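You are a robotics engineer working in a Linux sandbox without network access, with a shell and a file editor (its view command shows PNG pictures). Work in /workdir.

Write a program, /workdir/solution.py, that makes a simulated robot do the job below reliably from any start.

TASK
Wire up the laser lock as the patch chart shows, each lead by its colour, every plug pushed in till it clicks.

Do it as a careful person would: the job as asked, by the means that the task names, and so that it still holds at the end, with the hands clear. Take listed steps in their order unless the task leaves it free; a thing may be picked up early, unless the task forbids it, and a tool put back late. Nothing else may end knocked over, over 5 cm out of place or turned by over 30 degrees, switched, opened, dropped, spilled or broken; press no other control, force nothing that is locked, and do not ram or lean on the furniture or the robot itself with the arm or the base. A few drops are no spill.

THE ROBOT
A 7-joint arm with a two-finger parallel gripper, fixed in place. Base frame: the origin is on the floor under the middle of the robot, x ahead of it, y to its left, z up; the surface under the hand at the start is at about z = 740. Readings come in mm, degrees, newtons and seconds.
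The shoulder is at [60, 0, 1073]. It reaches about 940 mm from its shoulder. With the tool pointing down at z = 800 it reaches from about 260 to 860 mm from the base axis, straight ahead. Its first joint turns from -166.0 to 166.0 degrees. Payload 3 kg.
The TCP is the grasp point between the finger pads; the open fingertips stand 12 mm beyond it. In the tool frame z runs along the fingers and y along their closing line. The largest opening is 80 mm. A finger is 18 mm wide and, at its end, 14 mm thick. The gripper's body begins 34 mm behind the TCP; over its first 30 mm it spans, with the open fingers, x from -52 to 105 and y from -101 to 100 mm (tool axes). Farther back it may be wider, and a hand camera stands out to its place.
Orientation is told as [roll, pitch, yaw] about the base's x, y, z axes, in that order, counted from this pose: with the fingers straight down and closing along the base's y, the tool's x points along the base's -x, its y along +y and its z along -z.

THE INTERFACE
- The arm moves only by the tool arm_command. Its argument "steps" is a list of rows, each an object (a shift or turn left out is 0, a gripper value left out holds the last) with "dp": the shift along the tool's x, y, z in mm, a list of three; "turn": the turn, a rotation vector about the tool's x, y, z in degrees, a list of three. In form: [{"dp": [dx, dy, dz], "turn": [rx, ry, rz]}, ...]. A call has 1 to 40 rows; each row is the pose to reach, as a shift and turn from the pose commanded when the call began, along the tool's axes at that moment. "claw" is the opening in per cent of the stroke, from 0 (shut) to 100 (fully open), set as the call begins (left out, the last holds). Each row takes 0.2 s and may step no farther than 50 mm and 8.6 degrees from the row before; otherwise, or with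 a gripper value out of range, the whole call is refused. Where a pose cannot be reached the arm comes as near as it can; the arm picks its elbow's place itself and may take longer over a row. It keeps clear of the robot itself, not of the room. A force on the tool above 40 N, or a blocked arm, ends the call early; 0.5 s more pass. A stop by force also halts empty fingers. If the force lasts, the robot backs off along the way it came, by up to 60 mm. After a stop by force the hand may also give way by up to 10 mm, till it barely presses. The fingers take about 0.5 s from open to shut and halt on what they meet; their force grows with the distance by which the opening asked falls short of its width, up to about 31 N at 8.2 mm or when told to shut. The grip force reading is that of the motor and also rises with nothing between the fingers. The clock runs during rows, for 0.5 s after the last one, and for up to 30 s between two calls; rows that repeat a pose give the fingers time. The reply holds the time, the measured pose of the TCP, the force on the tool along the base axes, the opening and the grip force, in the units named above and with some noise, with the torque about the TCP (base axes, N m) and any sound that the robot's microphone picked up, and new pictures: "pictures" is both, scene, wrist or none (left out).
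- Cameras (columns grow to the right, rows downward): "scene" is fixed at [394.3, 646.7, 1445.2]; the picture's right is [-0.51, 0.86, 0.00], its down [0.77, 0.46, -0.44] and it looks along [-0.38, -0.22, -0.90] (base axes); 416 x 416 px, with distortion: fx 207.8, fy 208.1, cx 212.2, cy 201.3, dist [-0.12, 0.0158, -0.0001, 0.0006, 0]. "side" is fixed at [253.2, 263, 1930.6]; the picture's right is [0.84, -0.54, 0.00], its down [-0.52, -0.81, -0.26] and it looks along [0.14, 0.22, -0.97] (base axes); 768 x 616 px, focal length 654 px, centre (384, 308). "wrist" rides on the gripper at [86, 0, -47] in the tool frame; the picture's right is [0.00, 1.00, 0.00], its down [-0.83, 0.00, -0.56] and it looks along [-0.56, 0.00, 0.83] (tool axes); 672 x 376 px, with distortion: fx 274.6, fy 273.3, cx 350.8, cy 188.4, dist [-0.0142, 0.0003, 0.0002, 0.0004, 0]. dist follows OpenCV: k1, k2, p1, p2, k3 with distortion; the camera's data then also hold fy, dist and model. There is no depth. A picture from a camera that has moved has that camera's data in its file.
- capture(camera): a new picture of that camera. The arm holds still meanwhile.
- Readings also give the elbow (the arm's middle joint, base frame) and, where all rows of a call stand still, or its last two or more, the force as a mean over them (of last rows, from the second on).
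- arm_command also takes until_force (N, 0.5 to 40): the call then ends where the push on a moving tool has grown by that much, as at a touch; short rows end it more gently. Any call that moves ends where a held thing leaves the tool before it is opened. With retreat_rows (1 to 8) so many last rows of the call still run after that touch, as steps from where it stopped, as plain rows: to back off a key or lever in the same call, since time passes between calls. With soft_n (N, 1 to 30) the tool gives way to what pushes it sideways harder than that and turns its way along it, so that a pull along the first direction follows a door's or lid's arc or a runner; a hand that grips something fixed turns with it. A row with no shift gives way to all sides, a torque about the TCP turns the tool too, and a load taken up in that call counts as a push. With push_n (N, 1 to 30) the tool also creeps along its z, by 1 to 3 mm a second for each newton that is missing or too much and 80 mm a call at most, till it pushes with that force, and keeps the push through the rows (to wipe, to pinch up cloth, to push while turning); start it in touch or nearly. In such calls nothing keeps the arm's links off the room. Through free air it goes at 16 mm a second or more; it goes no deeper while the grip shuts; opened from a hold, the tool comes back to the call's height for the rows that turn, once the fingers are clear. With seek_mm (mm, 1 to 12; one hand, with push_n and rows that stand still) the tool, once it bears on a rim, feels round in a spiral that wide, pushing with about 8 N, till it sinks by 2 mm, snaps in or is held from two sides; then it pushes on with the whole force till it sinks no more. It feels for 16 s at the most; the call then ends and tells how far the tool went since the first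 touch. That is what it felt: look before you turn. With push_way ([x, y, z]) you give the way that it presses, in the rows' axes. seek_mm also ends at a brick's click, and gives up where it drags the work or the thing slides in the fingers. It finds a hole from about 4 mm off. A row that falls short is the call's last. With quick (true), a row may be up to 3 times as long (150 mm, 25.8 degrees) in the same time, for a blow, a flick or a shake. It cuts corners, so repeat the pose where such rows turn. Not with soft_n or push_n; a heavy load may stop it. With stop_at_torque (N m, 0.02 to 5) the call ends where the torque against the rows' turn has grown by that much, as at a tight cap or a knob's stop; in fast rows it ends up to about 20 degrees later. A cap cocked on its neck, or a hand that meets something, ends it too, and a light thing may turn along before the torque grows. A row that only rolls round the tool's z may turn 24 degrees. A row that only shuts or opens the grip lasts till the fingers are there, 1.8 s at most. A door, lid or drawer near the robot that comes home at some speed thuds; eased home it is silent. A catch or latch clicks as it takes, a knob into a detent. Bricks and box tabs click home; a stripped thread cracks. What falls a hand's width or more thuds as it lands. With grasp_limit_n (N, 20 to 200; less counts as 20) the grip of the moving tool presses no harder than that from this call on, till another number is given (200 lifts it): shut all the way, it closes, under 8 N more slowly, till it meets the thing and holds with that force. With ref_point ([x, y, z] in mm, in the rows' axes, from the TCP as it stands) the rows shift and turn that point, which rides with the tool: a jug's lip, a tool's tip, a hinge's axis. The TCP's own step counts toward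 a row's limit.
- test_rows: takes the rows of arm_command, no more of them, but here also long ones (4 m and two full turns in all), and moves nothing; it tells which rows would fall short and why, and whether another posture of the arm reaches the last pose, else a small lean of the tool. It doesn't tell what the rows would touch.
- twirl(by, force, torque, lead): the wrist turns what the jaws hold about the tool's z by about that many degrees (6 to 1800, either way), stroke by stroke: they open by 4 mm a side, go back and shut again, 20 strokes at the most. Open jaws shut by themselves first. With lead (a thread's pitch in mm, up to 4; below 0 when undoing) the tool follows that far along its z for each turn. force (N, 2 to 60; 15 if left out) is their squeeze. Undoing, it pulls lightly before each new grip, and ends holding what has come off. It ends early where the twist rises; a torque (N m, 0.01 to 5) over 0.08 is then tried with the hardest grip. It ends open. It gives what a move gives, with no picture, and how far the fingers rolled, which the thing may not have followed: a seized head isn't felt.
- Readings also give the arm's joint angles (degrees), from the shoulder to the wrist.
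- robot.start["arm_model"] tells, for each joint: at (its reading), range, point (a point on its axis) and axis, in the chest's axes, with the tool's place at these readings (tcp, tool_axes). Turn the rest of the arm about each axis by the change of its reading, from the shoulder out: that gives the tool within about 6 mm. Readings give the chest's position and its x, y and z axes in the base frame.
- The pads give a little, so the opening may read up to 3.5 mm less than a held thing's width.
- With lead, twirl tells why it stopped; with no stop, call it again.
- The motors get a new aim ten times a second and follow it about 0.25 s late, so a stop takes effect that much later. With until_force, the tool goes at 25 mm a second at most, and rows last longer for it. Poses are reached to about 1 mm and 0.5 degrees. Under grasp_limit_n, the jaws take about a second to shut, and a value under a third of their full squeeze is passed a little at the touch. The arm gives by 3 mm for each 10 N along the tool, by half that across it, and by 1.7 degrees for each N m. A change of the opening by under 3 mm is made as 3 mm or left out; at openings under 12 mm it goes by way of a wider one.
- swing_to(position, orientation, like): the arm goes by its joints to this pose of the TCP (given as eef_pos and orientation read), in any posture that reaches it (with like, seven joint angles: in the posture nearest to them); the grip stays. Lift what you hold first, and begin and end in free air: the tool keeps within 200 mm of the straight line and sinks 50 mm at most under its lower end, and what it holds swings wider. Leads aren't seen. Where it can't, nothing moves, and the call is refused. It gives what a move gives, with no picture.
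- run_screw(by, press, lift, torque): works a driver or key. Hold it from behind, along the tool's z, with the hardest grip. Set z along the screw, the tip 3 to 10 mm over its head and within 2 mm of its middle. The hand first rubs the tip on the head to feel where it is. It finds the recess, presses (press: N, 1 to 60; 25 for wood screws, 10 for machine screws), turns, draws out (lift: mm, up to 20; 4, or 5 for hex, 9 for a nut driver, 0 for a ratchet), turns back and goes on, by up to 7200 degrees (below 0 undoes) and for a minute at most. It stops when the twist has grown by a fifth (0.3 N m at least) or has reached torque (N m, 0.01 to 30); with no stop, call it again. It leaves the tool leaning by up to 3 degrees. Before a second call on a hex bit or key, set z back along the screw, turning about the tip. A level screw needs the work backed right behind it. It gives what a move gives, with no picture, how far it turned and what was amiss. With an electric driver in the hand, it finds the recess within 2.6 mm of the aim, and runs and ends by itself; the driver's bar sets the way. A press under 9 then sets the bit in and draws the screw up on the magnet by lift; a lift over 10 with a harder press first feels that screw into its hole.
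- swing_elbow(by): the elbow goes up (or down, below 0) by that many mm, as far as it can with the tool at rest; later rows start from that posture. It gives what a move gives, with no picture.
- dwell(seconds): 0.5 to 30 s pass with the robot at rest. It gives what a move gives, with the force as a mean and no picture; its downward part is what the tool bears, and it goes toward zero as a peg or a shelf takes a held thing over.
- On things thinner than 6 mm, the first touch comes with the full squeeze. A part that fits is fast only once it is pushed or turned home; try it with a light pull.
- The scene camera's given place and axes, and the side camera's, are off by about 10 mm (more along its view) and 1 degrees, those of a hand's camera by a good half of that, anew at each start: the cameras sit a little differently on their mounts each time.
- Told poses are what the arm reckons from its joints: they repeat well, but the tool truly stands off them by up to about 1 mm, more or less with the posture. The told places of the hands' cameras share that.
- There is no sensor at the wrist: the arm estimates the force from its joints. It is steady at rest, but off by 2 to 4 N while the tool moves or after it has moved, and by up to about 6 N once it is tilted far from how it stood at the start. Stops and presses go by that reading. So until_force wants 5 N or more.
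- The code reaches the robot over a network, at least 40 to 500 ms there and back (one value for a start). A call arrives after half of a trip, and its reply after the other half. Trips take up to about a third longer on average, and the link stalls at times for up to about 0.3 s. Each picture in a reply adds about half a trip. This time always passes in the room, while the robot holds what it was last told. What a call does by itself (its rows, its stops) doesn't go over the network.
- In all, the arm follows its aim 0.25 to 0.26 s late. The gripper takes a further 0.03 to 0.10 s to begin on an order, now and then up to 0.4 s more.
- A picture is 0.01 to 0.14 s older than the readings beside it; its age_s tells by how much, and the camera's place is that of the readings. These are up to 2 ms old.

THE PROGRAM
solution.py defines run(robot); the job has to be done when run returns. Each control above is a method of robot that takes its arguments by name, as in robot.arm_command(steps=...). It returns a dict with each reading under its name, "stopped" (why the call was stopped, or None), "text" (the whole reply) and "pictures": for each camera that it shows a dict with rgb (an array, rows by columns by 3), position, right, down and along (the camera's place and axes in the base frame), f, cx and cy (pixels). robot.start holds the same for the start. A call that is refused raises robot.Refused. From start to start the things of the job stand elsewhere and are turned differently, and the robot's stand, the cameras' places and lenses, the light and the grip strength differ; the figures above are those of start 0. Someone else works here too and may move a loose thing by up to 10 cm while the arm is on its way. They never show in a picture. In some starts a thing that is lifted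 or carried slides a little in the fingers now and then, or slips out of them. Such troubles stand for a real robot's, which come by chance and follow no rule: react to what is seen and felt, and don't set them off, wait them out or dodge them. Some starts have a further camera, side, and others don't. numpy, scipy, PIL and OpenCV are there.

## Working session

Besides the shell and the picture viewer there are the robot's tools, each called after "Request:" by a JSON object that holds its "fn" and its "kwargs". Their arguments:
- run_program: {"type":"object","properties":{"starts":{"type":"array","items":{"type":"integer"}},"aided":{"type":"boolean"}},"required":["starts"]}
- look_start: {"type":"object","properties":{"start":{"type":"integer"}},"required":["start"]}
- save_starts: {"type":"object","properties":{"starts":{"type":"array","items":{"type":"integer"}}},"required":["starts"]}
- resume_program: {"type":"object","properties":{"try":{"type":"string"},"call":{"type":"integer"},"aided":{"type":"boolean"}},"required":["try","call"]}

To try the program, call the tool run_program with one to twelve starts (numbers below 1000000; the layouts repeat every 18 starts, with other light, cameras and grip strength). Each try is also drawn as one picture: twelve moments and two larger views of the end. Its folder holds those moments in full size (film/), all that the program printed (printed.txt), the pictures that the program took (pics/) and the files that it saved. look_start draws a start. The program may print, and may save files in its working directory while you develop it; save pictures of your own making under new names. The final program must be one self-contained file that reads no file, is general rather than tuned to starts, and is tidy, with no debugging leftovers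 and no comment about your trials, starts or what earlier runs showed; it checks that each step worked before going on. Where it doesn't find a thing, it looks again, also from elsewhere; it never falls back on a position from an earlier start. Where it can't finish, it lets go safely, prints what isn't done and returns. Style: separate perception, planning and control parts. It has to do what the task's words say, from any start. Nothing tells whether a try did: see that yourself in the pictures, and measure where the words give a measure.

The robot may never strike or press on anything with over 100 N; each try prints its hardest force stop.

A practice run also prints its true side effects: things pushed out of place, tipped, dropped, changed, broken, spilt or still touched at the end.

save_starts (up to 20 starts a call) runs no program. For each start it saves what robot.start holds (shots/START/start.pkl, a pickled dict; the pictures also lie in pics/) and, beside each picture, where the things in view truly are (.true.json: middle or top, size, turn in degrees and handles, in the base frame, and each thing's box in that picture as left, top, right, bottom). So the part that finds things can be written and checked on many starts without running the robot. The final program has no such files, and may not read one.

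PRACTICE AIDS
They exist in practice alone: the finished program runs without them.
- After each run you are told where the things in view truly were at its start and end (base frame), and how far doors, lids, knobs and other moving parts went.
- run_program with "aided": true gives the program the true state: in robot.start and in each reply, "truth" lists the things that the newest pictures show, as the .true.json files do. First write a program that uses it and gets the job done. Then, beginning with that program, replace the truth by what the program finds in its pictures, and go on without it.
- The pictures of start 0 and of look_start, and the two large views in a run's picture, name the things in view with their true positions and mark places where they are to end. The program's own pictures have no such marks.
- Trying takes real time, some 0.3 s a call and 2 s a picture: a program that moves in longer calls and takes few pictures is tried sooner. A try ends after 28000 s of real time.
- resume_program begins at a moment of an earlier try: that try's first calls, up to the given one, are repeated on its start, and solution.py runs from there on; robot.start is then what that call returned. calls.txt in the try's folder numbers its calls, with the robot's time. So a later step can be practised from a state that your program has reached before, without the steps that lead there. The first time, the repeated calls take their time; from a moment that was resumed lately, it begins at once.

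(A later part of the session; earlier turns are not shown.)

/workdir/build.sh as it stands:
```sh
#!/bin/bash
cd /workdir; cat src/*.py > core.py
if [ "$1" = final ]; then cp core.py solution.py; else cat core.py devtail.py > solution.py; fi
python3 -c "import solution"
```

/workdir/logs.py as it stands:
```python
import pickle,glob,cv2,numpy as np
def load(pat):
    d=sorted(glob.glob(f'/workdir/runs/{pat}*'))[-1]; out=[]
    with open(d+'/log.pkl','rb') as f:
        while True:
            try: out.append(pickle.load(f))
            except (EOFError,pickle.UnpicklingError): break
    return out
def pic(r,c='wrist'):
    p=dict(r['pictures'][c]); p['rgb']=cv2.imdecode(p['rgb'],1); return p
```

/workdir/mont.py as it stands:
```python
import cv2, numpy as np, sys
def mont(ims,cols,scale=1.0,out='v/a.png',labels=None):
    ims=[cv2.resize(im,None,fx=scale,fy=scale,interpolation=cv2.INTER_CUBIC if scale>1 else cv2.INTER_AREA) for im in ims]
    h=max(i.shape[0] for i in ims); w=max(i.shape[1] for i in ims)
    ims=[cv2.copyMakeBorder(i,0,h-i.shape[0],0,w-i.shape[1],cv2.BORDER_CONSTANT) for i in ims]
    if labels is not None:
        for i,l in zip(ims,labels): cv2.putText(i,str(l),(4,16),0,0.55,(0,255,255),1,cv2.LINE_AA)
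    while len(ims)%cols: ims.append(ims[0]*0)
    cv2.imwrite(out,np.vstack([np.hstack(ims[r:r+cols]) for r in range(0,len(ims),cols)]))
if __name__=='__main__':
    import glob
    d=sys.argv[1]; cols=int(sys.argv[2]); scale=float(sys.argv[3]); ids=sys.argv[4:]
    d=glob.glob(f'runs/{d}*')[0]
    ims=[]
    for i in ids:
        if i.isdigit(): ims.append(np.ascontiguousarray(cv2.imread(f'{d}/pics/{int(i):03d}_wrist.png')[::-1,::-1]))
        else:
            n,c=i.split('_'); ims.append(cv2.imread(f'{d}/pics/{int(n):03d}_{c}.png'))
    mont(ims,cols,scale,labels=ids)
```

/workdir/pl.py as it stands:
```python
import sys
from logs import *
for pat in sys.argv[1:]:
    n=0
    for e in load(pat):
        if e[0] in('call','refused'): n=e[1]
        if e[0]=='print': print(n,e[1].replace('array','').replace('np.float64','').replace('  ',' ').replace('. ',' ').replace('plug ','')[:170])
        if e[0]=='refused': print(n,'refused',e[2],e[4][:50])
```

```bash
cd /workdir; cat src/10_camera.py src/20_plugs.py
```

```text
# ======================================================================================
# Perception: cameras and boxes
# ======================================================================================

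class View:
    """A picture with its camera's place in a frame; `mount` corrects that place in the camera's axes."""

    def __init__(self, picture, frame, mount=np.zeros(6)):
        told = frame.axes.T @ orthonormal(np.array([picture[k] for k in ("right", "down", "along")]).T)
        self.rgb = picture["rgb"]
        self.eye = frame.local(picture["position"]) + told @ mount[:3]
        self.axes = told @ Rotation.from_rotvec(mount[3:], degrees=True).as_matrix()
        self.lens = np.array([[picture["f"], 0, picture["cx"]],
                              [0, picture.get("fy", picture["f"]), picture["cy"]], [0, 0, 1]])
        self.dist = np.array(picture.get("dist", np.zeros(5)), float)

    def project(self, points):
        """Pixels of points; those far outside the view come out negative."""
        q = (np.asarray(points, float) - self.eye) @ self.axes
        depth = np.maximum(q[..., 2], 1e-3)
        x, y = q[..., 0] / depth, q[..., 1] / depth
        k1, k2, p1, p2, k3 = self.dist
        r2 = x * x + y * y
        gain = 1 + r2 * (k1 + r2 * (k2 + r2 * k3))
        pixels = np.stack([x * gain + 2 * p1 * x * y + p2 * (r2 + 2 * x * x),
                           y * gain + p1 * (r2 + 2 * y * y) + 2 * p2 * x * y], axis=-1)
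        return np.where(r2[..., None] < 5, pixels * self.lens.diagonal()[:2] + self.lens[:2, 2], -100.0)

    def shows(self, points, margin=0):
        pixels = self.project(points)
        return ((pixels >= margin) & (pixels < np.array(self.rgb.shape[1::-1]) - 1 - margin)).all(axis=-1)

    def rays(self, pixels):
        flat = cv2.undistortPoints(np.reshape(pixels, (-1, 1, 2)).astype(float), self.lens, self.dist)[:, 0]
        return np.c_[flat, np.ones(len(flat))] @ self.axes.T

    def at_level(self, pixels, h):
        """The points at height h that these pixels show."""
        rays = self.rays(pixels)
        return self.eye + rays * ((h - self.eye[2]) / np.minimum(rays[:, 2], -1e-3))[:, None]

    def sample(self, points, image=None):
        """The picture (or an image of its size) at a grid of points."""
        pixels = self.project(points).astype(np.float32)
        return cv2.remap(self.rgb if image is None else image, pixels, None, cv2.INTER_LINEAR)


def grid(corner, across, down, columns, rows):
    x, y = np.meshgrid(np.arange(columns), np.arange(rows))
    return np.asarray(corner, float) + x[..., None] * np.asarray(across) + y[..., None] * np.asarray(down)


def blur(image, sigma):
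    return cv2.GaussianBlur(image, (0, 0), sigma)


def detail(image, mask, sigma):
    """An image less its local mean within a mask."""
    return (image - blur(image * mask, sigma) / (blur(mask, sigma) + 1e-6)) * mask


def lid_pattern():
    """Light and dark of the boxes' tops at 1 mm a pixel, with its middle at u = 348, v = 66."""
    pattern, mask = np.zeros((2, 180, 820), np.float32)

    def paint(image, u0, u1, v0, v1, shade):
        image[int(v0 + 24):int(v1 + 24), int(u0 + 62):int(u1 + 62)] = shade

    paint(mask, -33, 729, 2, 131, 1)
    paint(pattern, 343, 353, 0, 133, -0.8)                          # gap between the boxes
    for box in (0, 390):
        paint(pattern, box - 26, box + 332, 6, 34, 0.25)            # white strip
        paint(pattern, box - 26, box + 332, 34, 57, -0.55)          # blue strip
        for vent in range(box + 21, box + 301, 20):
            paint(pattern, vent, vent + 4, 76, 120, -0.8)
    for u in SOCKET_U:                                              # lettering
        paint(pattern, u - 15, u + 15, 15, 26, -0.1)
    for u, width in ((20, 78), (113, 72), (246, 68), (410, 74), (523, 74), (656, 70)):
        paint(pattern, u - width / 2, u + width / 2, 38, 53, -0.1)
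    pattern = detail(blur(pattern, 2.5), mask, 16)
    return pattern / np.sqrt((pattern ** 2).sum() * mask.sum())


def guess_benches(views, table_z):
    """Rough bench frames with their scores, the best first, from the boxes' tops in views of the base frame."""
    size, cell, half = 560, 4.0, 110
    corner = np.array([200 - size * cell / 2, -size * cell / 2, table_z + BOXES[1, 2]])
    points = grid(corner, [cell / 2, 0, 0], [0, cell / 2, 0], 2 * size, 2 * size)
    spectra = []
    for view in views:
        top, seen = (cv2.resize(image.astype(np.float32), (size, size), interpolation=cv2.INTER_AREA)
                     for image in (view.sample(points)[..., :2].mean(axis=2), view.shows(points)))
        top = detail(np.log(top + 12), (seen > 0.99).astype(np.float32), 4)
        spectra.append(fft.rfft2(top / np.sqrt(blur(top * top, 8) + 0.05 ** 2)))
    pattern, found = lid_pattern(), []
    for yaw in np.arange(-180, 180, 1.5):
        turn = Frame(yaw=yaw).axes
        warp = np.c_[turn[:2, :2].T * cell, [410, 90] - turn[:2, :2].T @ [half * cell, half * cell]]
        kernel = cv2.warpAffine(pattern, warp, (2 * half + 1,) * 2, flags=cv2.INTER_LINEAR | cv2.WARP_INVERSE_MAP)
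        kernel = np.conj(fft.rfft2(kernel * cell ** 2, (size, size)))
        for spectrum in spectra:
            match = fft.irfft2(spectrum * kernel, (size, size))
            row, column = np.unravel_index(match.argmax(), match.shape)
            middle = corner[:2] + ((np.array([column, row]) + half) % size + 0.25) * cell
            found.append((match.max(), Frame(np.r_[middle, table_z] - turn @ [348, 66, 0], yaw)))
    guesses = []
    for score, frame in sorted(found, key=lambda item: -item[0]):
        u, v, _ = frame.local([0, 0, 0])
        in_reach = -250 < u < 950 and -900 < v < -350
        if in_reach and all(abs(near_angle(frame.yaw - other.yaw, 0)) > 8 for _, other in guesses):
            guesses.append((score, frame))
    return guesses[:2]


def socket_holes(view, band):
    """Pixels of the dark round holes that the panels show within `band` mm of the sockets' height."""
    cell, reach = 0.5, 16
    points = grid([-70, 0, SOCKET_H + band + 9], [cell, 0, 0], [0, 0, -cell], 1680, int((2 * band + 18) / cell))
    grey = blur(view.sample(points).astype(np.float32).mean(axis=2), 1)
    y, x = np.mgrid[-reach:reach + 1, -reach:reach + 1] * cell
    r = np.hypot(x, y)
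    hole, rim = r < 2.8, (r > 4.3) & (r < 7.5)
    score = cv2.filter2D(np.log(grey + 5), -1, (rim / rim.sum() - hole / hole.sum()).astype(np.float32))
    peaks = (score == cv2.dilate(score, np.ones((31, 31)))) & (score > 0.45)
    found = []
    for row, column in np.argwhere(peaks[reach:-reach, reach:-reach]):
        patch = grey[row:row + 2 * reach + 1, column:column + 2 * reach + 1]
        dark, light = patch[r < 1.5].mean(), np.median(patch[(r > 4) & (r < 5.5)])
        if patch[(r > 5) & (r < 8)].min() < max(0.45 * light, 0.7 * dark + 0.3 * light) or dark > 0.7 * light:
            continue
        weight = np.clip(((dark + light) / 2 - patch) / (light - dark) * 2 + 0.5, 0, 1) * (r < 5)
        offset = np.array([(weight * x).sum(), 0, -(weight * y).sum()]) / weight.sum()
        found.append(points[row + reach, column + reach] + offset)
    return view.project(np.reshape(found, (-1, 3)))


def match_socket_row(views, frame):
    """The bench frame that puts the sockets on the holes in these views, or None if there is none nearby."""
    holes = [(view, socket_holes(view, 42)) for view in views]
    spots = np.vstack([view.at_level(pixels, SOCKET_H)[:, :2] for view, pixels in holes if len(pixels)]
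                      + [np.zeros((0, 2))])
    best, least = None, 7.0
    for yaw in np.arange(-4, 4.1, 0.5):
        row = SOCKET_U[:, None] * heading(yaw)[:2]
        for shift in (spots[:, None] - row).reshape(-1, 2):
            if np.linalg.norm(shift + row[8] - [SOCKET_U[8], 0]) < 55:
                miss = np.linalg.norm(spots[:, None] - shift - row, axis=2).min(axis=0)
                votes = np.exp(-(miss / 5) ** 2).sum()
                if votes > least:
                    best, least = Frame(frame.base([*shift, 0]), frame.yaw + yaw), votes
    return best


class Calibration:
    """The bench frame, the sockets' places and the hand camera's mount, fitted to pictures of the sockets."""

    SPREAD = np.array([6, 6, 6, 0.7, 0.7, 0.7, 30, 30, 10, 3, 4, 4, 1])

    def __init__(self, frame):
        self.first_frame, self.pictures = frame, []
        self.values, self.sightings = np.zeros(13), []
        self.mount, self.frame, self.sockets = self._unpack(self.values)

    def _unpack(self, values):
        """Mount (6), shift and turn of the frame (4), shift and turn of the second box (3)."""
        frame = Frame(self.first_frame.base(values[6:9]), self.first_frame.yaw + values[9])
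        sockets = np.c_[SOCKET_U, np.zeros(16), np.full(16, SOCKET_H)]
        sockets[8:, 0] += values[10]
        sockets[8:, 1] += values[11] + np.radians(values[12]) * (SOCKET_U[8:] - SOCKET_U[8:].mean())
        return values[:6], frame, sockets

    def _sight(self, picture):
        view = self.view(picture)
        pixels = socket_holes(view, 9)
        if not len(pixels):
            return picture, np.zeros(0, int), np.zeros((0, 2))
        rays = view.rays(pixels)
        miss = np.abs((view.eye[0] - rays[:, 0] * view.eye[1] / rays[:, 1])[:, None] - self.sockets[:, 0])
        near = miss.min(axis=1) < 10
        return picture, miss.argmin(axis=1)[near], pixels[near]

    def _errors(self, values):
        mount, frame, sockets = self._unpack(values)
        return np.concatenate([(View(picture, frame, mount).project(sockets[which]) - pixels).ravel()
                               for picture, which, pixels in self.sightings] + [0.3 * values / self.SPREAD])

    def _solve(self):
        self.values = least_squares(self._errors, self.values, loss="soft_l1", f_scale=0.3, x_scale=self.SPREAD).x
        self.mount, self.frame, self.sockets = self._unpack(self.values)

    def add(self, pictures):
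        self.pictures += pictures
        self.sightings += [self._sight(picture) for picture in pictures]
        self._solve()

    def finish(self):
        """Find the holes anew with the fitted values; tell whether the fit is sound."""
        self.sightings = [self._sight(picture) for picture in self.pictures]
        self._solve()
        errors = np.abs(self._errors(self.values)[:-13])
        return len(errors) > 70 and np.percentile(errors, 75) < 0.8

    def view(self, picture):
        return View(picture, self.frame, self.mount)

    def open_sockets(self, picture):
        """The sockets whose holes a picture shows."""
        _, which, pixels = self._sight(picture)
        return set(which[np.linalg.norm(self.view(picture).project(self.sockets[which]) - pixels, axis=1) < 4].tolist())


# ======================================================================================
# Perception: plugs and cords
# ======================================================================================

Plug = namedtuple("Plug", "colour at yaw pitch quality")

TABLE = np.array([[-260, -290], [940, 70]], float)      # the part of the table that is searched
# Colours against the table: hue and strength of (red - green, yellow - blue) in logarithms, and the hue's leeway.
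HUES = {"red": (22, 1.1, 20), "orange": (61, 1.1, 14), "yellow": (89, 1.05, 14),
        "green": (182, 0.8, 30), "blue": (242, 1.2, 24), "purple": (303, 0.85, 26)}


def ramp(values, low, high):
    return np.clip((values - low) / (high - low), 0, 1)


def colour_maps(contrast):
    """How much each pixel is of each lead's colour, and last of anything but table, from its log contrast."""
    red, green, blue = cv2.split(contrast)
    strength, hue = cv2.cartToPolar(red - green, (red + green) / 2 - blue, angleInDegrees=True)
    maps = {name: ramp(strength, 0.25 * full, 0.65 * full) * ramp(np.abs(near_angle(hue - own, 0)), leeway + 4, leeway - 4)
            for name, (own, full, leeway) in HUES.items()}
    maps["white"] = ramp(blue, 0.1, 0.32) * ramp(np.minimum(red, green), -0.08, 0.06) * ramp(strength, 0.6, 0.45)
    maps["black"] = ramp(red + green + blue, -1.2, -2.5) * ramp(strength, 0.7, 0.5)
    return np.stack([maps[name] for name in COLOURS] + [ramp(np.linalg.norm(contrast, axis=2), 0.2, 0.55)])


def plug_probes():
    """Points on and round a plug that tell whether it is there.

    Each is: along the axis, across it, toward the camera, which way that last part counts
    (0 toward the camera, -1 and 1 so that it lies outermost to the rear or front), weight of
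    the lead's colour, weight of anything but table.
    """
    probes = []
    for along, across, radius, side, own, other in (
            ((-14.5, -11, -8, -5, -1.5), (0, 2.8, 5.4), PLUG_R, 0, 1.0, 0),     # body
            ((-14.5,), (3, 5.2), PLUG_R, -1, 1.0, 0),
            ((-14, -10, -6, -2), (7.7, 9.3), 0, 0, -0.8, 0),                    # beside it
            ((-17.5, -19.5), (5, 6.2), PLUG_R, -1, -0.8, 0),                    # behind it
            ((-18, -21, -24, -27), (0, 1.3), 0, 0, 0.6, 0),                     # boot
            ((-23, -27), (4.6,), PLUG_R, -1, -0.4, 0),
            ((1.5, 4), (0, 2.5, 4.6), 6, 0, -0.8, 0),                           # sleeve
            ((2.5, 6.5, 10.5), (0, 4.2), SLEEVE[2], 1, 0, 0.5),
            ((3, 6.5, 10), (7.5,), 0, 0, 0, -0.3),
            ((14, 17, 20.5), (0, 1.2), 0, 0, 0, 0.4),                           # pin
            ((15, 18, 21), (4.6,), SLEEVE[2], 1, 0, -0.35),
            ((25, 28), (0, 1.5), 3, 1, -0.3, -0.3)):
        probes += [[s, y, np.sqrt(max(radius ** 2 - y ** 2, 0)), side, own, other]
                   for s in along for y in {*across, *(-y for y in across)}]
    return np.array(probes)


PROBES = plug_probes()


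def plug_balls(at, yaw, pitch=0.0):
    """A plug as a row of balls: middle and radius."""
    along, radius = np.array([[-21, -12, -8, -4, 3, 8, 14, 20], [3.2, 6.8, 6.5, 6.5, 5.8, 5.8, 2.5, 2.5]])
    return np.c_[at + along[:, None] * heading(yaw, pitch), radius]


def seated_plug(socket):
    return socket - [0, SEATED, 0]


class TableView:
    """A hand camera's picture of the table, as maps of the leads' colours."""

    CELL = 2.0

    def __init__(self, view, hand, opening, filled_sockets):
        self.view = view
        columns, rows = ((TABLE[1] - TABLE[0]) / self.CELL).astype(int)
        self.floor = grid([*TABLE[0], 3], [self.CELL, 0, 0], [0, self.CELL, 0], columns, rows)
        hidden = self._hidden_pixels(hand, opening, filled_sockets)
        self.seen = view.shows(self.floor, 1) & (view.sample(self.floor, hidden) == 0) & ~self._behind_boxes()

        top = view.sample(self.floor)
        self.seen &= self._table_top(np.log(blur(top.astype(np.float32), 1) + 4))
        # Unseen cells are made half black and half white, which leaves a median as it is.
        top[~self.seen] = (np.indices(self.seen.shape).sum(axis=0) % 2 * 255)[~self.seen, None]
        self.ground = np.log(cv2.medianBlur(top, 27) + np.float32(4))

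        height, width = hidden.shape
        coarse = grid([1.5, 1.5], [4, 0], [0, 4], width // 4, height // 4)
        cells = (view.at_level(coarse, 3)[:, :2] - TABLE[0]) / self.CELL
        cells = cv2.resize(cells.reshape(coarse.shape).astype(np.float32), (width, height))
        ground = cv2.remap(self.ground, cells, None, cv2.INTER_LINEAR)
        self.usable = (cv2.remap(self.seen.astype(np.uint8), cells, None, cv2.INTER_NEAREST) > 0) & (hidden == 0)
        self.maps = colour_maps(np.log(blur(view.rgb.astype(np.float32), 0.6) + 4) - ground) * self.usable

    def _hidden_pixels(self, hand, opening, filled_sockets):
        """The fingers and the plugs that are already in."""
        hidden = np.zeros(self.view.rgb.shape[:2], np.uint8)
        corners = np.array(np.meshgrid(*[[0, 1]] * 3)).reshape(3, -1).T
        solids = [hand[:3] + (low - 1 + corners * (high - low + 2)) @ hand_axes(hand).T
                  for low, high in hand_parts(opening)[6:]]
        solids += [socket + [-8, -34, -8] + corners * [16, 34, 16] for socket in filled_sockets]
        for solid in solids:
            pixels = self.view.project(solid)
            pixels = pixels[(pixels != -100).any(axis=1)]
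            if len(pixels) > 2:
                cv2.fillConvexPoly(hidden, cv2.convexHull(pixels.astype(np.int32)), 255)
        return hidden

    def _behind_boxes(self):
        bounds = (BOXES[:, None, None] - self.view.eye) / (self.floor - self.view.eye + 1e-9)
        enters, leaves = bounds.min(axis=0).max(axis=-1), bounds.max(axis=0).min(axis=-1)
        return (enters < leaves) & (enters < 1) & (leaves > 0)

    def _table_top(self, top):
        """The cells within the outline of all that has the table's tint."""
        middle = self.seen & (np.abs(self.floor[..., 1] + 130) < 125)
        outline = np.zeros(self.seen.shape, np.uint8)
        if middle.any():
            contrast = top - np.median(top[middle], axis=0)
            light = contrast.mean(axis=2)
            alike = self.seen & (light > -1.1) & (np.linalg.norm(contrast - light[..., None], axis=2) < 0.2)
            alike = cv2.morphologyEx(alike.astype(np.uint8), cv2.MORPH_OPEN, np.ones((7, 7)))
            _, labels = cv2.connectedComponents(alike)
            inner = np.isin(labels, labels[middle & (labels > 0)])
            if inner.any():
                cv2.fillConvexPoly(outline, cv2.convexHull(cv2.findNonZero(inner.astype(np.uint8))), 1)
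        inside = (np.abs(self.floor[..., 0] - 340) < 570) & (self.floor[..., 1] > -250)
        return (cv2.erode(outline, np.ones((5, 5))) > 0) | inside

    def top_map(self, colour):
        """One colour's map on the grid of the table."""
        return self.view.sample(self.floor, self.maps[COLOURS.index(colour)]) * self.seen

    def candidates(self, colour):
        """Places, not seen too much aslant, where a colour is thicker than a cord."""
        thick = blur(self.top_map(colour), 4 / self.CELL)
        peaks = (thick == cv2.dilate(thick, np.ones((9, 9)))) & (thick > 0.45)
        peaks &= np.linalg.norm(self.floor[..., :2] - self.view.eye[:2], axis=2) < 1.75 * self.view.eye[2]
        spots = self.floor[peaks][np.argsort(-thick[peaks])[:6]]
        return self.view.at_level(self.view.project(spots), PLUG_R) if len(spots) else spots

    def cord(self, colour):
        """Points of the table that a lead covers."""
        return self.floor[self.top_map(colour) > 0.6][:, :2]

    def match(self, colour, poses):
        return plug_match(self.view, self.maps, colour, poses)


def plug_match(view, maps, colour, poses):
    """How well (at best about 1) plugs at these [u, v, h, yaw, pitch] agree with a view's colour maps."""
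    axis = heading(poses[:, 3], poses[:, 4]).T
    to_eye = view.eye - poses[:, :3]
    ahead = (to_eye * axis).sum(axis=1, keepdims=True)
    facing = to_eye - ahead * axis
    facing /= np.linalg.norm(facing, axis=1, keepdims=True)
    along, across, out, side, own, other = PROBES.T
    out = out * np.where(side == 0, 1, -side * np.sign(ahead))
    points = (poses[:, None, :3] + along[:, None] * axis[:, None] + out[..., None] * facing[:, None]
              + across[:, None] * np.cross(axis, facing)[:, None])
    if colour in ("white", "black"):            # the metal mirrors both
        own = np.where((along > 0) & (along < 12), 0.3 * own, own)
    score = view.sample(points, maps[COLOURS.index(colour)]) @ own + view.sample(points, maps[-1]) @ other
    return score / (np.maximum(own, 0).sum() + np.maximum(other, 0).sum())


def climb(score, start, steps, rounds=7):
    """Climb a score, which takes rows of values, on ever finer grids; a step of 0 holds a value."""
    moves = np.unique(np.array(np.meshgrid(*[(-step, 0, step) for step in steps])).reshape(len(steps), -1).T, axis=0)
    best, scale = np.array(start, float), 1.0
    for _ in range(rounds):
        scores = score(best + scale * moves)
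        best, scale = best + scale * moves[scores.argmax()], scale * 0.68
    return best, scores.max()


def find_plugs(table_view, colour):
    """The plugs of one colour that lie in a view."""
    plugs = []
    for spot in table_view.candidates(colour):
        starts = np.array([[*(spot + ahead * heading(yaw)), yaw, 0] for yaw in range(0, 360, 15) for ahead in (4, 8, 12)])
        scores = table_view.match(colour, starts)
        first = starts[scores.argmax()]
        second = starts[np.where(np.abs(near_angle(starts[:, 3] - first[3], 0)) > 80, scores, -1).argmax()]
        pose, quality = max((climb(lambda poses: table_view.match(colour, poses), start, (2, 2, 0, 7, 0))
                             for start in (first, second)), key=lambda fit: fit[1])
        ends = pose[:3] + np.outer([-24, 20], heading(pose[3]))
        if quality > 0.5 and table_view.view.shows(ends).all():
            plugs.append(Plug(colour, pose[:3], pose[3], 0.0, quality))
    return plugs


def distinct(plugs):
    """The best of several sightings of each plug, and at most two plugs of a colour."""
    kept = []
    for plug in sorted(plugs, key=lambda plug: -plug.quality):
        apart = all(np.linalg.norm(plug.at - other.at) > (28 if other.colour == plug.colour else 12) for other in kept)
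        if apart and sum(other.colour == plug.colour for other in kept) < 2:
            kept.append(plug)
    return kept


def measure_plug(table_views, plug):
    """A plug's place, height and pitch from close views at different angles."""
    def score(poses):
        lying = ((poses[:, 2] - PLUG_R) / 3) ** 2 + (poses[:, 4] / 6) ** 2
        return np.mean([view.match(plug.colour, poses) for view in table_views], axis=0) - 0.02 * np.log1p(lying)

    rays = (plug.at - table_views[0].view.eye) / (plug.at - table_views[0].view.eye)[2]
    pose, _ = max((climb(score, [*(plug.at + rays * rise), plug.yaw, 0], (1, 1, 0.8, 3, 3), 9) for rise in (0, 3.5, 8)),
                  key=lambda fit: fit[1])
    quality = min(view.match(plug.colour, pose[None])[0] for view in table_views)
    return Plug(plug.colour, pose[:3], pose[3], pose[4], quality)
```

```bash
cd /workdir; ./build.sh; df -h . | tail -1; du -sh runs
```

```text
/dev/vda        252G  2.6G   79G   4% /
977M	runs
```

Request:
{"fn": "run_program", "kwargs": {"starts": [144,145,146,147,148,149], "aided": true}}

```text
start 144: the program ran to its end; ended at 1015 s after 472 calls; force stops 0; side effects: lk yellow lead a on the floor; lk yellow lead b on the floor; picture: runs/014_start144/film.png
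truly, at the start (base frame, mm): red coaxial lead middle [522.0, 391.0, 743.0]; red plug middle [346.0, 382.0, 746.0], turned -86.0 degrees; red plug middle [698.0, 399.0, 746.0], turned 92.0 degrees; yellow coaxial lead middle [520.0, 430.0, 743.0]; yellow plug middle [344.0, 431.0, 746.0], turned 90.0 degrees; yellow plug middle [696.0, 431.0, 746.0], turned -89.0 degrees; green coaxial lead middle [-16.0, 516.0, 744.0]; green plug middle [-188.0, 478.0, 746.0], turned -78.0 degrees; green plug middle [157.0, 551.0, 746.0], turned 103.0 degrees; white coaxial lead middle [561.0, 473.0, 743.0]; white plug middle [385.0, 470.0, 746.0], turned -89.0 degrees; white plug middle [737.0, 475.0, 746.0], turned 90.0 degrees; blue coaxial lead middle [81.0, 381.0, 743.0]; blue plug middle [-95.0, 392.0, 746.0], turned -93.0 degrees; blue plug middle [257.0, 368.0, 746.0], turned 85.0 degrees; purple coaxial lead middle [518.0, 558.0, 743.0]
truly, at the end (base frame, mm): red coaxial lead middle [54.0, 512.0, 760.0]; red plug middle [138.0, 591.0, 780.0], turned 176.0 degrees; red plug middle [-48.0, 591.0, 780.0], turned 3.0 degrees; yellow coaxial lead middle [-307.0, 79.0, 7.0]; yellow plug middle [-223.0, 197.0, 7.0], turned -8.0 degrees; yellow plug middle [-398.0, 125.0, 7.0], turned -18.0 degrees; green coaxial lead middle [127.0, 502.0, 756.0]; green plug middle [178.0, 591.0, 780.0], turned -173.0 degrees; green plug middle [85.0, 591.0, 780.0], turned 3.0 degrees; white coaxial lead middle [277.0, 503.0, 757.0]; white plug middle [218.0, 591.0, 780.0], turned 179.0 degrees; white plug middle [342.0, 591.0, 780.0], turned -180.0 degrees; blue coaxial lead middle [364.0, 524.0, 757.0]; blue plug middle [258.0, 591.0, 780.0], turned 173.0 degrees; blue plug middle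 [435.0, 591.0, 780.0], turned 1.0 degrees; purple coaxial lead middle [482.0, 510.0, 760.0]
filled 12
wall 1943 cpu 57

start 145: the program ran to its end; ended at 945 s after 438 calls; force stops 0; side effects: none; picture: runs/014_start145/film.png
truly, at the start (base frame, mm): red coaxial lead middle [456.0, 376.0, 743.0]; red plug middle [280.0, 388.0, 746.0], turned -93.0 degrees; red plug middle [632.0, 363.0, 746.0], turned 85.0 degrees; yellow coaxial lead middle [475.0, 426.0, 743.0]; yellow plug middle [299.0, 439.0, 746.0], turned 86.0 degrees; yellow plug middle [650.0, 414.0, 746.0], turned -93.0 degrees; green coaxial lead middle [-78.0, 598.0, 743.0]; green plug middle [-249.0, 639.0, 746.0], turned -104.0 degrees; green plug middle [93.0, 557.0, 746.0], turned 79.0 degrees; white coaxial lead middle [346.0, 517.0, 743.0]; white plug middle [176.0, 562.0, 746.0], turned 76.0 degrees; white plug middle [517.0, 474.0, 746.0], turned -104.0 degrees; blue coaxial lead middle [-4.0, 379.0, 743.0]; blue plug middle [-180.0, 380.0, 746.0], turned -90.0 degrees; blue plug middle [173.0, 375.0, 746.0], turned 88.0 degrees; purple coaxial lead middle [436.0, 558.0, 743.0]
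truly, at the end (base frame, mm): red coaxial lead middle [2.0, 511.0, 759.0]; red plug middle [-99.0, 591.0, 780.0], turned -178.0 degrees; red plug middle [87.0, 591.0, 780.0], turned -126.0 degrees; yellow coaxial lead middle [-47.0, 504.0, 757.0]; yellow plug middle [-59.0, 591.0, 780.0], turned -2.0 degrees; yellow plug middle [-6.0, 591.0, 780.0], turned 49.0 degrees; green coaxial lead middle [74.0, 501.0, 765.0]; green plug middle [34.0, 591.0, 780.0], turned -1.0 degrees; green plug middle [128.0, 591.0, 781.0], turned -18.0 degrees; white coaxial lead middle [221.0, 504.0, 757.0]; white plug middle [167.0, 591.0, 779.0], turned -174.0 degrees; white plug middle [291.0, 591.0, 780.0], turned 3.0 degrees; blue coaxial lead middle [299.0, 510.0, 756.0]; blue plug middle [384.0, 591.0, 780.0], turned -180.0 degrees; blue plug middle [208.0, 591.0, 780.0], turned 0.0 degrees; purple coaxial lead middle [425.0, 519.0, 756.0]
filled 16
wall 2020 cpu 51

start 146: the program ran to its end; ended at 878 s after 378 calls; force stops 0; side effects: none; picture: runs/014_start146/film.png
truly, at the start (base frame, mm): red coaxial lead middle [514.0, 372.0, 743.0]; red plug middle [339.0, 382.0, 746.0], turned -93.0 degrees; red plug middle [690.0, 360.0, 746.0], turned 86.0 degrees; yellow coaxial lead middle [539.0, 428.0, 743.0]; yellow plug middle [363.0, 442.0, 746.0], turned 86.0 degrees; yellow plug middle [715.0, 416.0, 746.0], turned -93.0 degrees; green coaxial lead middle [-2.0, 542.0, 743.0]; green plug middle [-175.0, 506.0, 746.0], turned -78.0 degrees; green plug middle [171.0, 576.0, 746.0], turned 101.0 degrees; white coaxial lead middle [562.0, 468.0, 743.0]; white plug middle [387.0, 483.0, 746.0], turned -95.0 degrees; white plug middle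 [738.0, 452.0, 746.0], turned 84.0 degrees; blue coaxial lead middle [-18.0, 397.0, 743.0]; blue plug middle [-192.0, 421.0, 746.0], turned -97.0 degrees; blue plug middle [157.0, 372.0, 746.0], turned 81.0 degrees; purple coaxial lead middle [481.0, 567.0, 743.0]
truly, at the end (base frame, mm): red coaxial lead middle [49.0, 512.0, 757.0]; red plug middle [-49.0, 591.0, 780.0], turned 179.0 degrees; red plug middle [137.0, 591.0, 780.0], turned 180.0 degrees; yellow coaxial lead middle [25.0, 499.0, 758.0]; yellow plug middle [45.0, 591.0, 780.0], turned -3.0 degrees; yellow plug middle [-9.0, 591.0, 780.0], turned 176.0 degrees; green coaxial lead middle [118.0, 504.0, 762.0]; green plug middle [177.0, 591.0, 780.0], turned -175.0 degrees; green plug middle [84.0, 591.0, 780.0], turned 179.0 degrees; white coaxial lead middle [270.0, 504.0, 757.0]; white plug middle [217.0, 591.0, 780.0], turned -179.0 degrees; white plug middle [342.0, 591.0, 779.0], turned 178.0 degrees; blue coaxial lead middle [353.0, 509.0, 757.0]; blue plug middle [435.0, 591.0, 780.0], turned 112.0 degrees; blue plug middle [258.0, 591.0, 779.0], turned 4.0 degrees; purple coaxial lead middle [480.0, 510.0, 761.0]
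filled 16
wall 1698 cpu 42

start 147: the program ran to its end; ended at 986 s after 419 calls; force stops 0; side effects: none; picture: runs/014_start147/film.png
truly, at the start (base frame, mm): red coaxial lead middle [622.0, 375.0, 743.0]; red plug middle [446.0, 372.0, 746.0], turned -88.0 degrees; red plug middle [798.0, 377.0, 746.0], turned 90.0 degrees; yellow coaxial lead middle [555.0, 425.0, 743.0]; yellow plug middle [379.0, 427.0, 746.0], turned 89.0 degrees; yellow plug middle [731.0, 424.0, 746.0], turned -89.0 degrees; green coaxial lead middle [7.0, 572.0, 743.0]; green plug middle [-161.0, 627.0, 746.0], turned -108.0 degrees; green plug middle [174.0, 516.0, 746.0], turned 71.0 degrees; white coaxial lead middle [470.0, 544.0, 743.0]; white plug middle [294.0, 533.0, 746.0], turned -87.0 degrees; white plug middle [646.0, 553.0, 746.0], turned 92.0 degrees; blue coaxial lead middle [143.0, 380.0, 743.0]; blue plug middle [-33.0, 366.0, 746.0], turned -85.0 degrees; blue plug middle [318.0, 392.0, 746.0], turned 93.0 degrees; purple coaxial lead middle [556.0, 504.0, 743.0]
truly, at the end (base frame, mm): red coaxial lead middle [100.0, 510.0, 760.0]; red plug middle [1.0, 591.0, 780.0], turned 179.0 degrees; red plug middle [187.0, 591.0, 780.0], turned -177.0 degrees; yellow coaxial lead middle [76.0, 500.0, 760.0]; yellow plug middle [41.0, 591.0, 780.0], turned 180.0 degrees; yellow plug middle [94.0, 591.0, 780.0], turned -56.0 degrees; green coaxial lead middle [167.0, 501.0, 756.0]; green plug middle [227.0, 591.0, 780.0], turned -15.0 degrees; green plug middle [135.0, 590.0, 779.0], turned 10.0 degrees; white coaxial lead middle [325.0, 503.0, 758.0]; white plug middle [268.0, 591.0, 780.0], turned 177.0 degrees; white plug middle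 [392.0, 591.0, 780.0], turned -173.0 degrees; blue coaxial lead middle [404.0, 511.0, 757.0]; blue plug middle [485.0, 591.0, 780.0], turned 178.0 degrees; blue plug middle [308.0, 591.0, 780.0], turned 0.0 degrees; purple coaxial lead middle [524.0, 524.0, 758.0]
filled 16
wall 2049 cpu 46

start 148: the program ran to its end; ended at 980 s after 379 calls; force stops 0; side effects: none; picture: runs/014_start148/film.png
truly, at the start (base frame, mm): red coaxial lead middle [380.0, -492.0, 743.0]; red plug middle [363.0, -317.0, 746.0], turned -174.0 degrees; red plug middle [396.0, -668.0, 746.0], turned 4.0 degrees; yellow coaxial lead middle [545.0, -551.0, 743.0]; yellow plug middle [531.0, -383.0, 747.0], turned 28.0 degrees; yellow plug middle [533.0, -724.0, 746.0], turned -178.0 degrees; green coaxial lead middle [565.0, -16.0, 744.0]; green plug middle [605.0, 155.0, 746.0], turned -13.0 degrees; green plug middle [531.0, -188.0, 746.0], turned 168.0 degrees; white coaxial lead middle [529.0, -482.0, 744.0]; white plug middle [465.0, -319.0, 746.0], turned -162.0 degrees; white plug middle [574.0, -648.0, 746.0], turned 3.0 degrees; blue coaxial lead middle [377.0, 95.0, 743.0]; blue plug middle [379.0, 271.0, 746.0], turned 180.0 degrees; blue plug middle [372.0, -81.0, 746.0], turned -2.0 degrees; purple coaxial lead middle [543.0, -390.0, 744.0]
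truly, at the end (base frame, mm): red coaxial lead middle [511.0, 1.0, 758.0]; red plug middle [591.0, 99.0, 780.0], turned 91.0 degrees; red plug middle [591.0, -87.0, 780.0], turned 90.0 degrees; yellow coaxial lead middle [499.0, 26.0, 759.0]; yellow plug middle [591.0, 6.0, 780.0], turned 89.0 degrees; yellow plug middle [591.0, 59.0, 780.0], turned -89.0 degrees; green coaxial lead middle [508.0, 44.0, 743.0]; green plug middle [604.0, 168.0, 747.0], turned 118.0 degrees; green plug middle [512.0, -123.0, 747.0], turned 21.0 degrees; white coaxial lead middle [502.0, -225.0, 761.0]; white plug middle [591.0, -291.0, 780.0], turned -90.0 degrees; white plug middle [591.0, -167.0, 780.0], turned -90.0 degrees; blue coaxial lead middle [511.0, -303.0, 757.0]; blue plug middle [591.0, -207.0, 780.0], turned 83.0 degrees; blue plug middle [591.0, -384.0, 780.0], turned 90.0 degrees; purple coaxial lead middle [511.0, -428.0, 759.0]
filled 14
wall 1853 cpu 50

start 149: the program ran to its end; ended at 101 s after 52 calls; force stops 0; side effects: none; picture: runs/014_start149/film.png
truly, at the start (base frame, mm): red coaxial lead middle [642.0, -168.0, 743.0]; red plug middle [519.0, -42.0, 746.0], turned -135.0 degrees; red plug middle [764.0, -295.0, 746.0], turned 43.0 degrees; yellow coaxial lead middle [692.0, -135.0, 743.0]; yellow plug middle [548.0, -35.0, 746.0], turned 61.0 degrees; yellow plug middle [824.0, -252.0, 746.0], turned -132.0 degrees; green coaxial lead middle [377.0, 359.0, 743.0]; green plug middle [270.0, 499.0, 746.0], turned 42.0 degrees; green plug middle [481.0, 216.0, 746.0], turned -140.0 degrees; white coaxial lead middle [643.0, -61.0, 743.0]; white plug middle [521.0, 66.0, 746.0], turned 43.0 degrees; white plug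 middle [766.0, -187.0, 746.0], turned -133.0 degrees; blue coaxial lead middle [264.0, 192.0, 743.0]; blue plug middle [141.0, 318.0, 746.0], turned -135.0 degrees; blue plug middle [386.0, 65.0, 746.0], turned 43.0 degrees; purple coaxial lead middle [741.0, -16.0, 743.0]
truly, at the end (base frame, mm): red coaxial lead middle [642.0, -168.0, 743.0]; red plug middle [519.0, -42.0, 746.0], turned -135.0 degrees; red plug middle [764.0, -295.0, 746.0], turned 43.0 degrees; yellow coaxial lead middle [692.0, -135.0, 743.0]; yellow plug middle [548.0, -35.0, 746.0], turned 61.0 degrees; yellow plug middle [824.0, -252.0, 746.0], turned -132.0 degrees; green coaxial lead middle [377.0, 359.0, 743.0]; green plug middle [270.0, 499.0, 746.0], turned 42.0 degrees; green plug middle [481.0, 216.0, 746.0], turned -140.0 degrees; white coaxial lead middle [643.0, -61.0, 743.0]; white plug middle [521.0, 66.0, 746.0], turned 43.0 degrees; white plug middle [766.0, -187.0, 746.0], turned -133.0 degrees; blue coaxial lead middle [264.0, 192.0, 743.0]; blue plug middle [141.0, 318.0, 746.0], turned -135.0 degrees; blue plug middle [386.0, 65.0, 746.0], turned 43.0 degrees; purple coaxial lead middle [741.0, -16.0, 743.0]
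Traceback (most recent call last):
  File "solution.py", line 1528, in run
    try: _run(_Spy(robot))
         ~~~~^^^^^^^^^^^^^
  File "solution.py", line 1490, in run
    job.find_bench()
    ~~~~~~~~~~~~~~^^
  File "solution.py", line 1180, in find_bench
    raise Trouble("the sockets were not found")
<run_path>.Trouble: the sockets were not found

wall 177 cpu 17
```

```bash
cd /workdir; python3 pl.py 014_start144 | cut -c1-170
```

```text
30 cal [-48.2 604.4 739.4] [0.09 0.36]
40  measured blue [ -48.5 -213.1  6.1] 176 -0.8 0.9 True
43  gripped 11.7 18.9 [ 0.5 0.5 0.3 0.4 -0.1 -0.1] [1 1 0.6]
48  push 7 0 2.4 None [ 0.6 -1.6 -1.6] [ -1.9 -20.3  1.5] 11.7
51  push 7 2 2.4 snap [0.1 2.8 1 ] [ 1.6 -10  0.7] 11.6
51 blue clicked into MIXER ERR 108.8
70  far [ 533 -223.] []
75  pulled pop 12.1 None
80  push 7 0 0.0 snap [ 0.1 0.5 -0.2] [ -1.8 -17.1  2.1] 12.1
80 blue clicked into MIXER ERR 177.9
85  far [ 79 -223.] [(([ 53., -216.]), 198, (0.94))]
89  measured blue [ 53.1 -216.4  6.2] 199 -0.1 0.92 True
92  gripped 11.8 18.9 [ 0.3 -0.1 0.5 0 -0  0 ] [1.2 0.1 0.4]
95  push 10 0 2.6 snap [ 0.3 1.5 -0.9] [ -1.1 -11  1.2] 11.8
95 blue clicked into SERVO IN 211.1
110  measured white [ 788.1 -128.5  5.8] 1 -0.7 0.58 True
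113  gripped 11.8 18.9 [ 0.4 -0.6 0.6 0.2 0.1 -0.1] [1.6 1 0.8]
118  push 8 0 2.7 snap [ 0.2 2.2 -0.7] [ 0.2 -11.1  0.6] 11.7
118 white clicked into CLOCK REF 268.2
123  far [ 123 -170.] [(([ 111., -177.]), 193, (0.84))]
127  measured white [ 111 -177.5  6.1] 194 -0.5 0.78 True
130  gripped 11.5 18.9 [ 0.4 -0.1 0.4 0.2 -0.1 0 ] [ 1.5 1.1 -0.1]
133  push 6 0 2.5 snap [ 0.3 0.9 -1 ] [ -1.3 -12.6  1.8] 11.4
133 white clicked into MIXER REF 300.7
146  measured green [-141.4 -127.3  5.9] 192 -0.7 0.85 True
149  gripped 11.8 18.9 [ 0.1 0.3 0.3 -0 -0.1 0 ] [ 1.4 0.3 -0.4]
154  push 5 0 2.4 snap [-0.2 1.5 -1.6] [ 0.9 -11.1  1.3] 11.7
154 green clicked into MIXER MON 355.2
159  far [ -1 -223.] [(([ -21., -222.]), 196, (0.96))]
163  measured green [ -20.8 -222.1  6 ] 194 -0.4 0.88 True
166  gripped 11.8 18.9 [ 0.1 0.7 0.7 -0  0  0 ] [ 0.4 1.1 -0.3]
169  push 3 0 2.8 snap [-0.2 1.7 -1.1] [ 1.9 -9.9 1.3] 11.7
169 green clicked into SCOPE Y 387.8
182 trying again: the orange is not where it was 413.2
196 trying again: the orange is not where it was 436.7
210 trying again: no room for a finger behind the orange 460.0
224  measured red [ 392.3 -221.7  6.9] 181 0.3 0.93 True
227  gripped 11.5 18.9 [ 0.6 0.3 0.2 -0  0.1 0.1] [-0.1 0.3 -0.2]
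232  push 4 0 2.3 snap [ 0.1 1 -1.2] [ 1.3 -14.8  2.8] 11.4
232 red clicked into MIXER SIG 514.1
237  far [ -41 -223.] [(([  4., -215.]), 247, (0.91))]
239 trying again: no room for the hand at the red 528.1
243  far [ -41 -223.] [(([  4., -214.]), 245, (0.91))]
247  measured red [  4 -214.4  6.9] 247 -0.9 0.9 True
250  gripped 11.7 18.9 [-0.2 -0  0.2 -0.3 0.2 0.3] [ 3.3 -0.5 -0.6]
253  push 0 0 2.3 snap [ 0  1.1 -0.7] [ 0.2 -14.7  2.1] 11.7
253 red clicked into DETECTOR OUT 562.9
266  measured yellow [ 746.1 -174.3  6.8] 2 0.3 0.88 True
269  gripped 11.5 18.9 [ 0  0.2 -0.2 -0 -0 -0.1] [ 1.4 0.2 -1.8]
273 trying again: the arm did not get through with the 611.4
288  measured yellow [ 165.7 -176.7  6.3] 31 0.4 0.77 True
290 trying again: the fingers came down on something 643.6
305  measured yellow [ 165.6 -176.7  6.2] 31 0.7 0.81 True
308  gripped 10.4 18.9 [ 0.2 -0.4 5  0.1 0  0.1] [0.3 0.1 0.3]
310 trying again: the slipped out of the fingers 686.3
325  rake purple [744 -63  6.] -7 0 [714 -49 17 83 20  0.] [ 677 -171.] [0.4 0.4 0.7]
338  measured black [-118.3 -188   5.8] 182 0.4 0.73 True
341  gripped 12.0 16.9 [ 0.6 -0.1 -0  0.1 -0.3 0.2] [ 0.3 -0.5 0.3]
346  push 15 0 -0.0 snap [ 0.6 -0.2 0 ] [ -7.8 -20.3  2.4] 11.9
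346 black clicked into LASER PZT 774.1
353  far [ 442 -190.] [(([ 452., -227.]), 202, (0.81))]
357  measured black [ 450.7 -228   6.1] 202 -1.0 0.79 True
360  gripped 11.4 18.9 [-0.2 0.2 0.2 -0.2 -0.2 0.3] [ 1.8 -0.5 0.2]
363  push 12 0 2.3 snap [ 0.5 1.5 -0.4] [ -1.6 -11.7  1.6] 11.5
363 black clicked into SERVO SLOW 810.2
376  measured purple [ 709 -195.1  6.8] 335 -0.8 0.93 True
379  gripped 11.4 18.9 [-0.2 0.3 0.6 -0  0.2 0.2] [ 0.2 -0.9 0.6]
384  push 13 0 2.7 snap [ 0.1 1.4 -0.2] [ -2.8 -11.6  1.9] 11.4
384 purple clicked into LASER MOD 859.4
389  far [ 362 -190.] [(([ 370., -224.]), 200, (0.92))]
393  measured purple [ 370.2 -224   6.8] 201 -0.7 0.92 True
396  gripped 11.4 18.9 [ 0.4 0.2 0.1 0.1 -0.2 0.2] [ 0.8 -1.4 -1.2]
399  push 9 0 2.2 snap [ 0.4 1.1 -0.8] [ -3.1 -16.6  1.3] 11.5
399 purple clicked into CLOCK MOD 891.8
408 trying again: no can be taken 907.2
417 trying again: no can be taken 920.5
426 trying again: no can be taken 935.9
435 trying again: no can be taken 949.5
444 trying again: no can be taken 966.1
453 trying again: no can be taken 981.9
462 trying again: no can be taken 995.6
471 trying again: no can be taken 1012.6
472 filled 12
```

```bash
cd /workdir; cat pl.py top.py cl.py t17.py logs.py data.py
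```

```text
import sys
from logs import *
for pat in sys.argv[1:]:
    n=0
    for e in load(pat):
        if e[0] in('call','refused'): n=e[1]
        if e[0]=='print': print(n,e[1].replace('array','').replace('np.float64','').replace('  ',' ').replace('. ',' ').replace('plug ','')[:170])
        if e[0]=='refused': print(n,'refused',e[2],e[4][:50])
# top.py run [from to]: rectified overhead mosaics of each survey
from data import *
from mont import mont
import sys
def surveys(pat):
    L=load(pat); o,y,m,S=[e[2] for e in L if e[0]=='note' and e[1]=='cal'][0]; F=Frame(o,y); out=[]; cur=[]; on=False
    for e in L:
        if e[0]=='note' and e[1]=='cal': on=True
        if not on: continue
        if e[0]=='call' and 'eef_pos' in e[4]:
            r=e[4]; h=F.local(r['eef_pos'])[2]
            if 'wrist' in r['pictures'] and h>170 and r['width']>60:
                v=View(pic(r),F,m); v.n=e[1]; v.hand=hand_pose(F.local(r['eef_pos']),F.axes.T@Rotation.from_euler('xyz',r['orientation'],degrees=True).as_matrix()@FINGERS_DOWN); v.opening=r['width']; cur.append(v)
            elif cur and (h<165 or r['width']<60): out.append([cur,None]); cur=[]
        if e[0]=='note' and e[1]=='plan': out.append([cur,e[2]]); cur=[]
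    if cur: out.append([cur,None])
    return out,S,F,L
def mosaic(views,cell=1.5):
    G=grid([-270,60,4],[cell,0,0],[0,-cell,0],int(1220/cell),int(360/cell)); im=np.zeros(G.shape,np.uint8); best=np.full(G.shape[:2],1e9)
    for v in views:
        d=np.where(v.shows(G),np.linalg.norm(G-v.eye,axis=2),1e9); k=d<best; im[k]=v.sample(G)[k]; best=np.minimum(best,d)
    return gam(im)
if __name__=='__main__':
    SS,S,F,L=surveys(sys.argv[1]); a,b=(int(sys.argv[2]),int(sys.argv[3])) if len(sys.argv)>2 else (0,9999); ims=[];lab=[]
    px=lambda p:(int((p[0]+270)/1.5),int((60-p[1])/1.5))
    for views,plan in SS:
        if not views or not a<=views[0].n<=b: continue
        im=mosaic(views); t=str(views[0].n)
        if plan and plan[1]:
            m=plan[1]; cv2.circle(im,px(m['plug']['at']),14,(255,255,255)); t+=f" {m['_']} {m['plug']['colour']} {m.get('socket','')}"
            P=m.get('path') or m.get('stroke'); cv2.polylines(im,[np.array([px(m['plug']['at'])]+[px(p) for p in P])],False,(255,255,0))
            if m.get('far_plug'): cv2.drawMarker(im,px(m['far_plug']['at']),(255,255,0),markerSize=8)
        ims.append(im); lab.append(t)
    mont(ims[:14],2,labels=lab[:14])
# cl.py run cols scale n n n : wrist pictures (upright) of calls
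from data import *
from mont import mont
import sys
L=load(sys.argv[1]); P={e[1]:e[4] for e in L if e[0]=='call' and 'wrist' in e[4]['pictures']}
ns=[]
for a in sys.argv[4:]:
    lo,hi=(a.split('-')*2)[:2] if '-' in a else (a,a); ns+=[n for n in P if int(lo)<=n<=int(hi)]
mont([gam(pic(P[n])['rgb'])[::-1,::-1].copy() for n in ns],int(sys.argv[2]),float(sys.argv[3]),labels=ns)
from data import *
np.set_printoptions(suppress=True,linewidth=200,precision=1)
import sys
L=load(sys.argv[1]); o,y,m,S=[e[2] for e in L if e[0]=='note' and e[1]=='cal'][0]; F=Frame(o,y)
for e in L:
    if e[0]=='call':
        r=e[4]
        if (r.get('heard') and r['heard']!='snap') or (r.get('stopped') and not 'until' in str(e[3].keys())): print(e[1],e[2],r['time_s'],F.local(r['eef_pos']),r.get('heard'),r['stopped'],r['contact_force'],r['width'])
        if r.get('truth'): T=r['truth']
print([(t['name'],F.local(t['centre']).round(1).tolist()) for t in T if 'plug' in t['name']])
import pickle,glob,cv2,numpy as np
def load(pat):
    d=sorted(glob.glob(f'/workdir/runs/{pat}*'))[-1]; out=[]
    with open(d+'/log.pkl','rb') as f:
        while True:
            try: out.append(pickle.load(f))
            except (EOFError,pickle.UnpicklingError): break
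    return out
def pic(r,c='wrist'):
    p=dict(r['pictures'][c]); p['rgb']=cv2.imdecode(p['rgb'],1); return p
from core import *
from logs import *
def shots(pat,tag):
    L=load(pat); o,y,m,S=[e[2] for e in L if e[0]=='note' and e[1]=='cal'][0]; F=Frame(o,y); out=[]; on=False
    for e in L:
        if e[0]=='note': on=e[1]==tag
        if e[0]=='call' and 'eef_pos' in e[4]: r=e[4]
        if on and e[0]=='call' and 'wrist' in e[4]['pictures']:
            v=View(pic(e[4]),F,m); v.truth=[(t['name'].split()[0],F.local(t['centre']),t['yaw']-y) for t in e[4].get('truth',[]) if t['name'].endswith('plug')]; out.append(v)
            v.hand=hand_pose(F.local(r['eef_pos']),F.axes.T@Rotation.from_euler('xyz',r['orientation'],degrees=True).as_matrix()@FINGERS_DOWN); v.opening=r['width']; v.n=e[1]
    return out
def gam(im): return np.ascontiguousarray((255*(im[...,::-1]/255.)**0.8).astype(np.uint8))
def draw(im,v,p,col=(0,255,0),s=1,off=(0,0)):
    e=heading(p.yaw,p.pitch); w=v.eye-p.at; w=w-e*(w@e); w/=np.linalg.norm(w); n=np.cross(e,w); t=np.linspace(0,2*np.pi,20)[:,None]
    for a,b,r0,r1 in (BOOT,BODY,SLEEVE,PIN):
        P=np.vstack([p.at+a*e+r0*(np.cos(t)*n+np.sin(t)*w),p.at+b*e+r1*(np.cos(t)*n+np.sin(t)*w)])
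        cv2.polylines(im,[cv2.convexHull((((v.project(P)-off+0.5)*s-0.5)*16).astype(np.int32))],True,col,1,cv2.LINE_AA,4)
def overlay(tv,ps):
    v=tv.view; im=gam(v.rgb); im[~tv.usable]//=2
    for p in ps: draw(im,v,p)
    im=np.ascontiguousarray(im[::-1,::-1])
    for p in ps:
        x,y=v.project(p.at); cv2.putText(im,f'{p.colour[:3]}{p.quality*100:.0f}',(int(672-x-20),int(376-y-14)),0,0.45,(0,255,255),1,cv2.LINE_AA)
    return im
def why(K,corners):
    q,e=K.best_posture(corners); print('ease',round(e,1),'limits',K.limits.round().tolist()); q=q[None]
    for p in np.vstack([corners[0],spread(corners,50,10)]):
        q0=q; q,e=K.follow(q,p[None])
        if e[0]<8: print('   ',p.round(),q[0].round(),'ease',e.round(1),'dq',np.abs(q-q0).max().round())
```

```bash
cd /workdir; python3 top.py 014_start144 0 420; python3 t17.py 014_start144
```

```text
75 arm_command 156.7 [306.6 -44.5  50.8] pop None [0.2, -1.0, 0.5] 12.1
310 arm_command 686.3 [ -88.5 -207.3  409.8] thud stopped in row 9: the held thing left the tool; the commanded pose is now the measured one [1.5, 0.4, -0.3] 0.0
311 arm_command 687.8 [ -88.7 -207.4  409.6] thud, thud, thud None [1.3, -0.2, -0.4] 23.0
[('red plug', [186.2, -13.3, 40.6]), ('red plug', [0.2, -13.4, 40.6]), ('yellow plug', [-174.4, -407.6, -732.4]), ('yellow plug', [-349.4, -479.7, -732.4]), ('green plug', [226.2, -13.2, 40.6]), ('green plug', [133.2, -13.3, 40.6]), ('white plug', [266.2, -13.2, 40.6]), ('white plug', [390.2, -13.1, 40.6]), ('blue plug', [306.2, -13.1, 40.6]), ('blue plug', [483.2, -13.0, 40.6])]
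```

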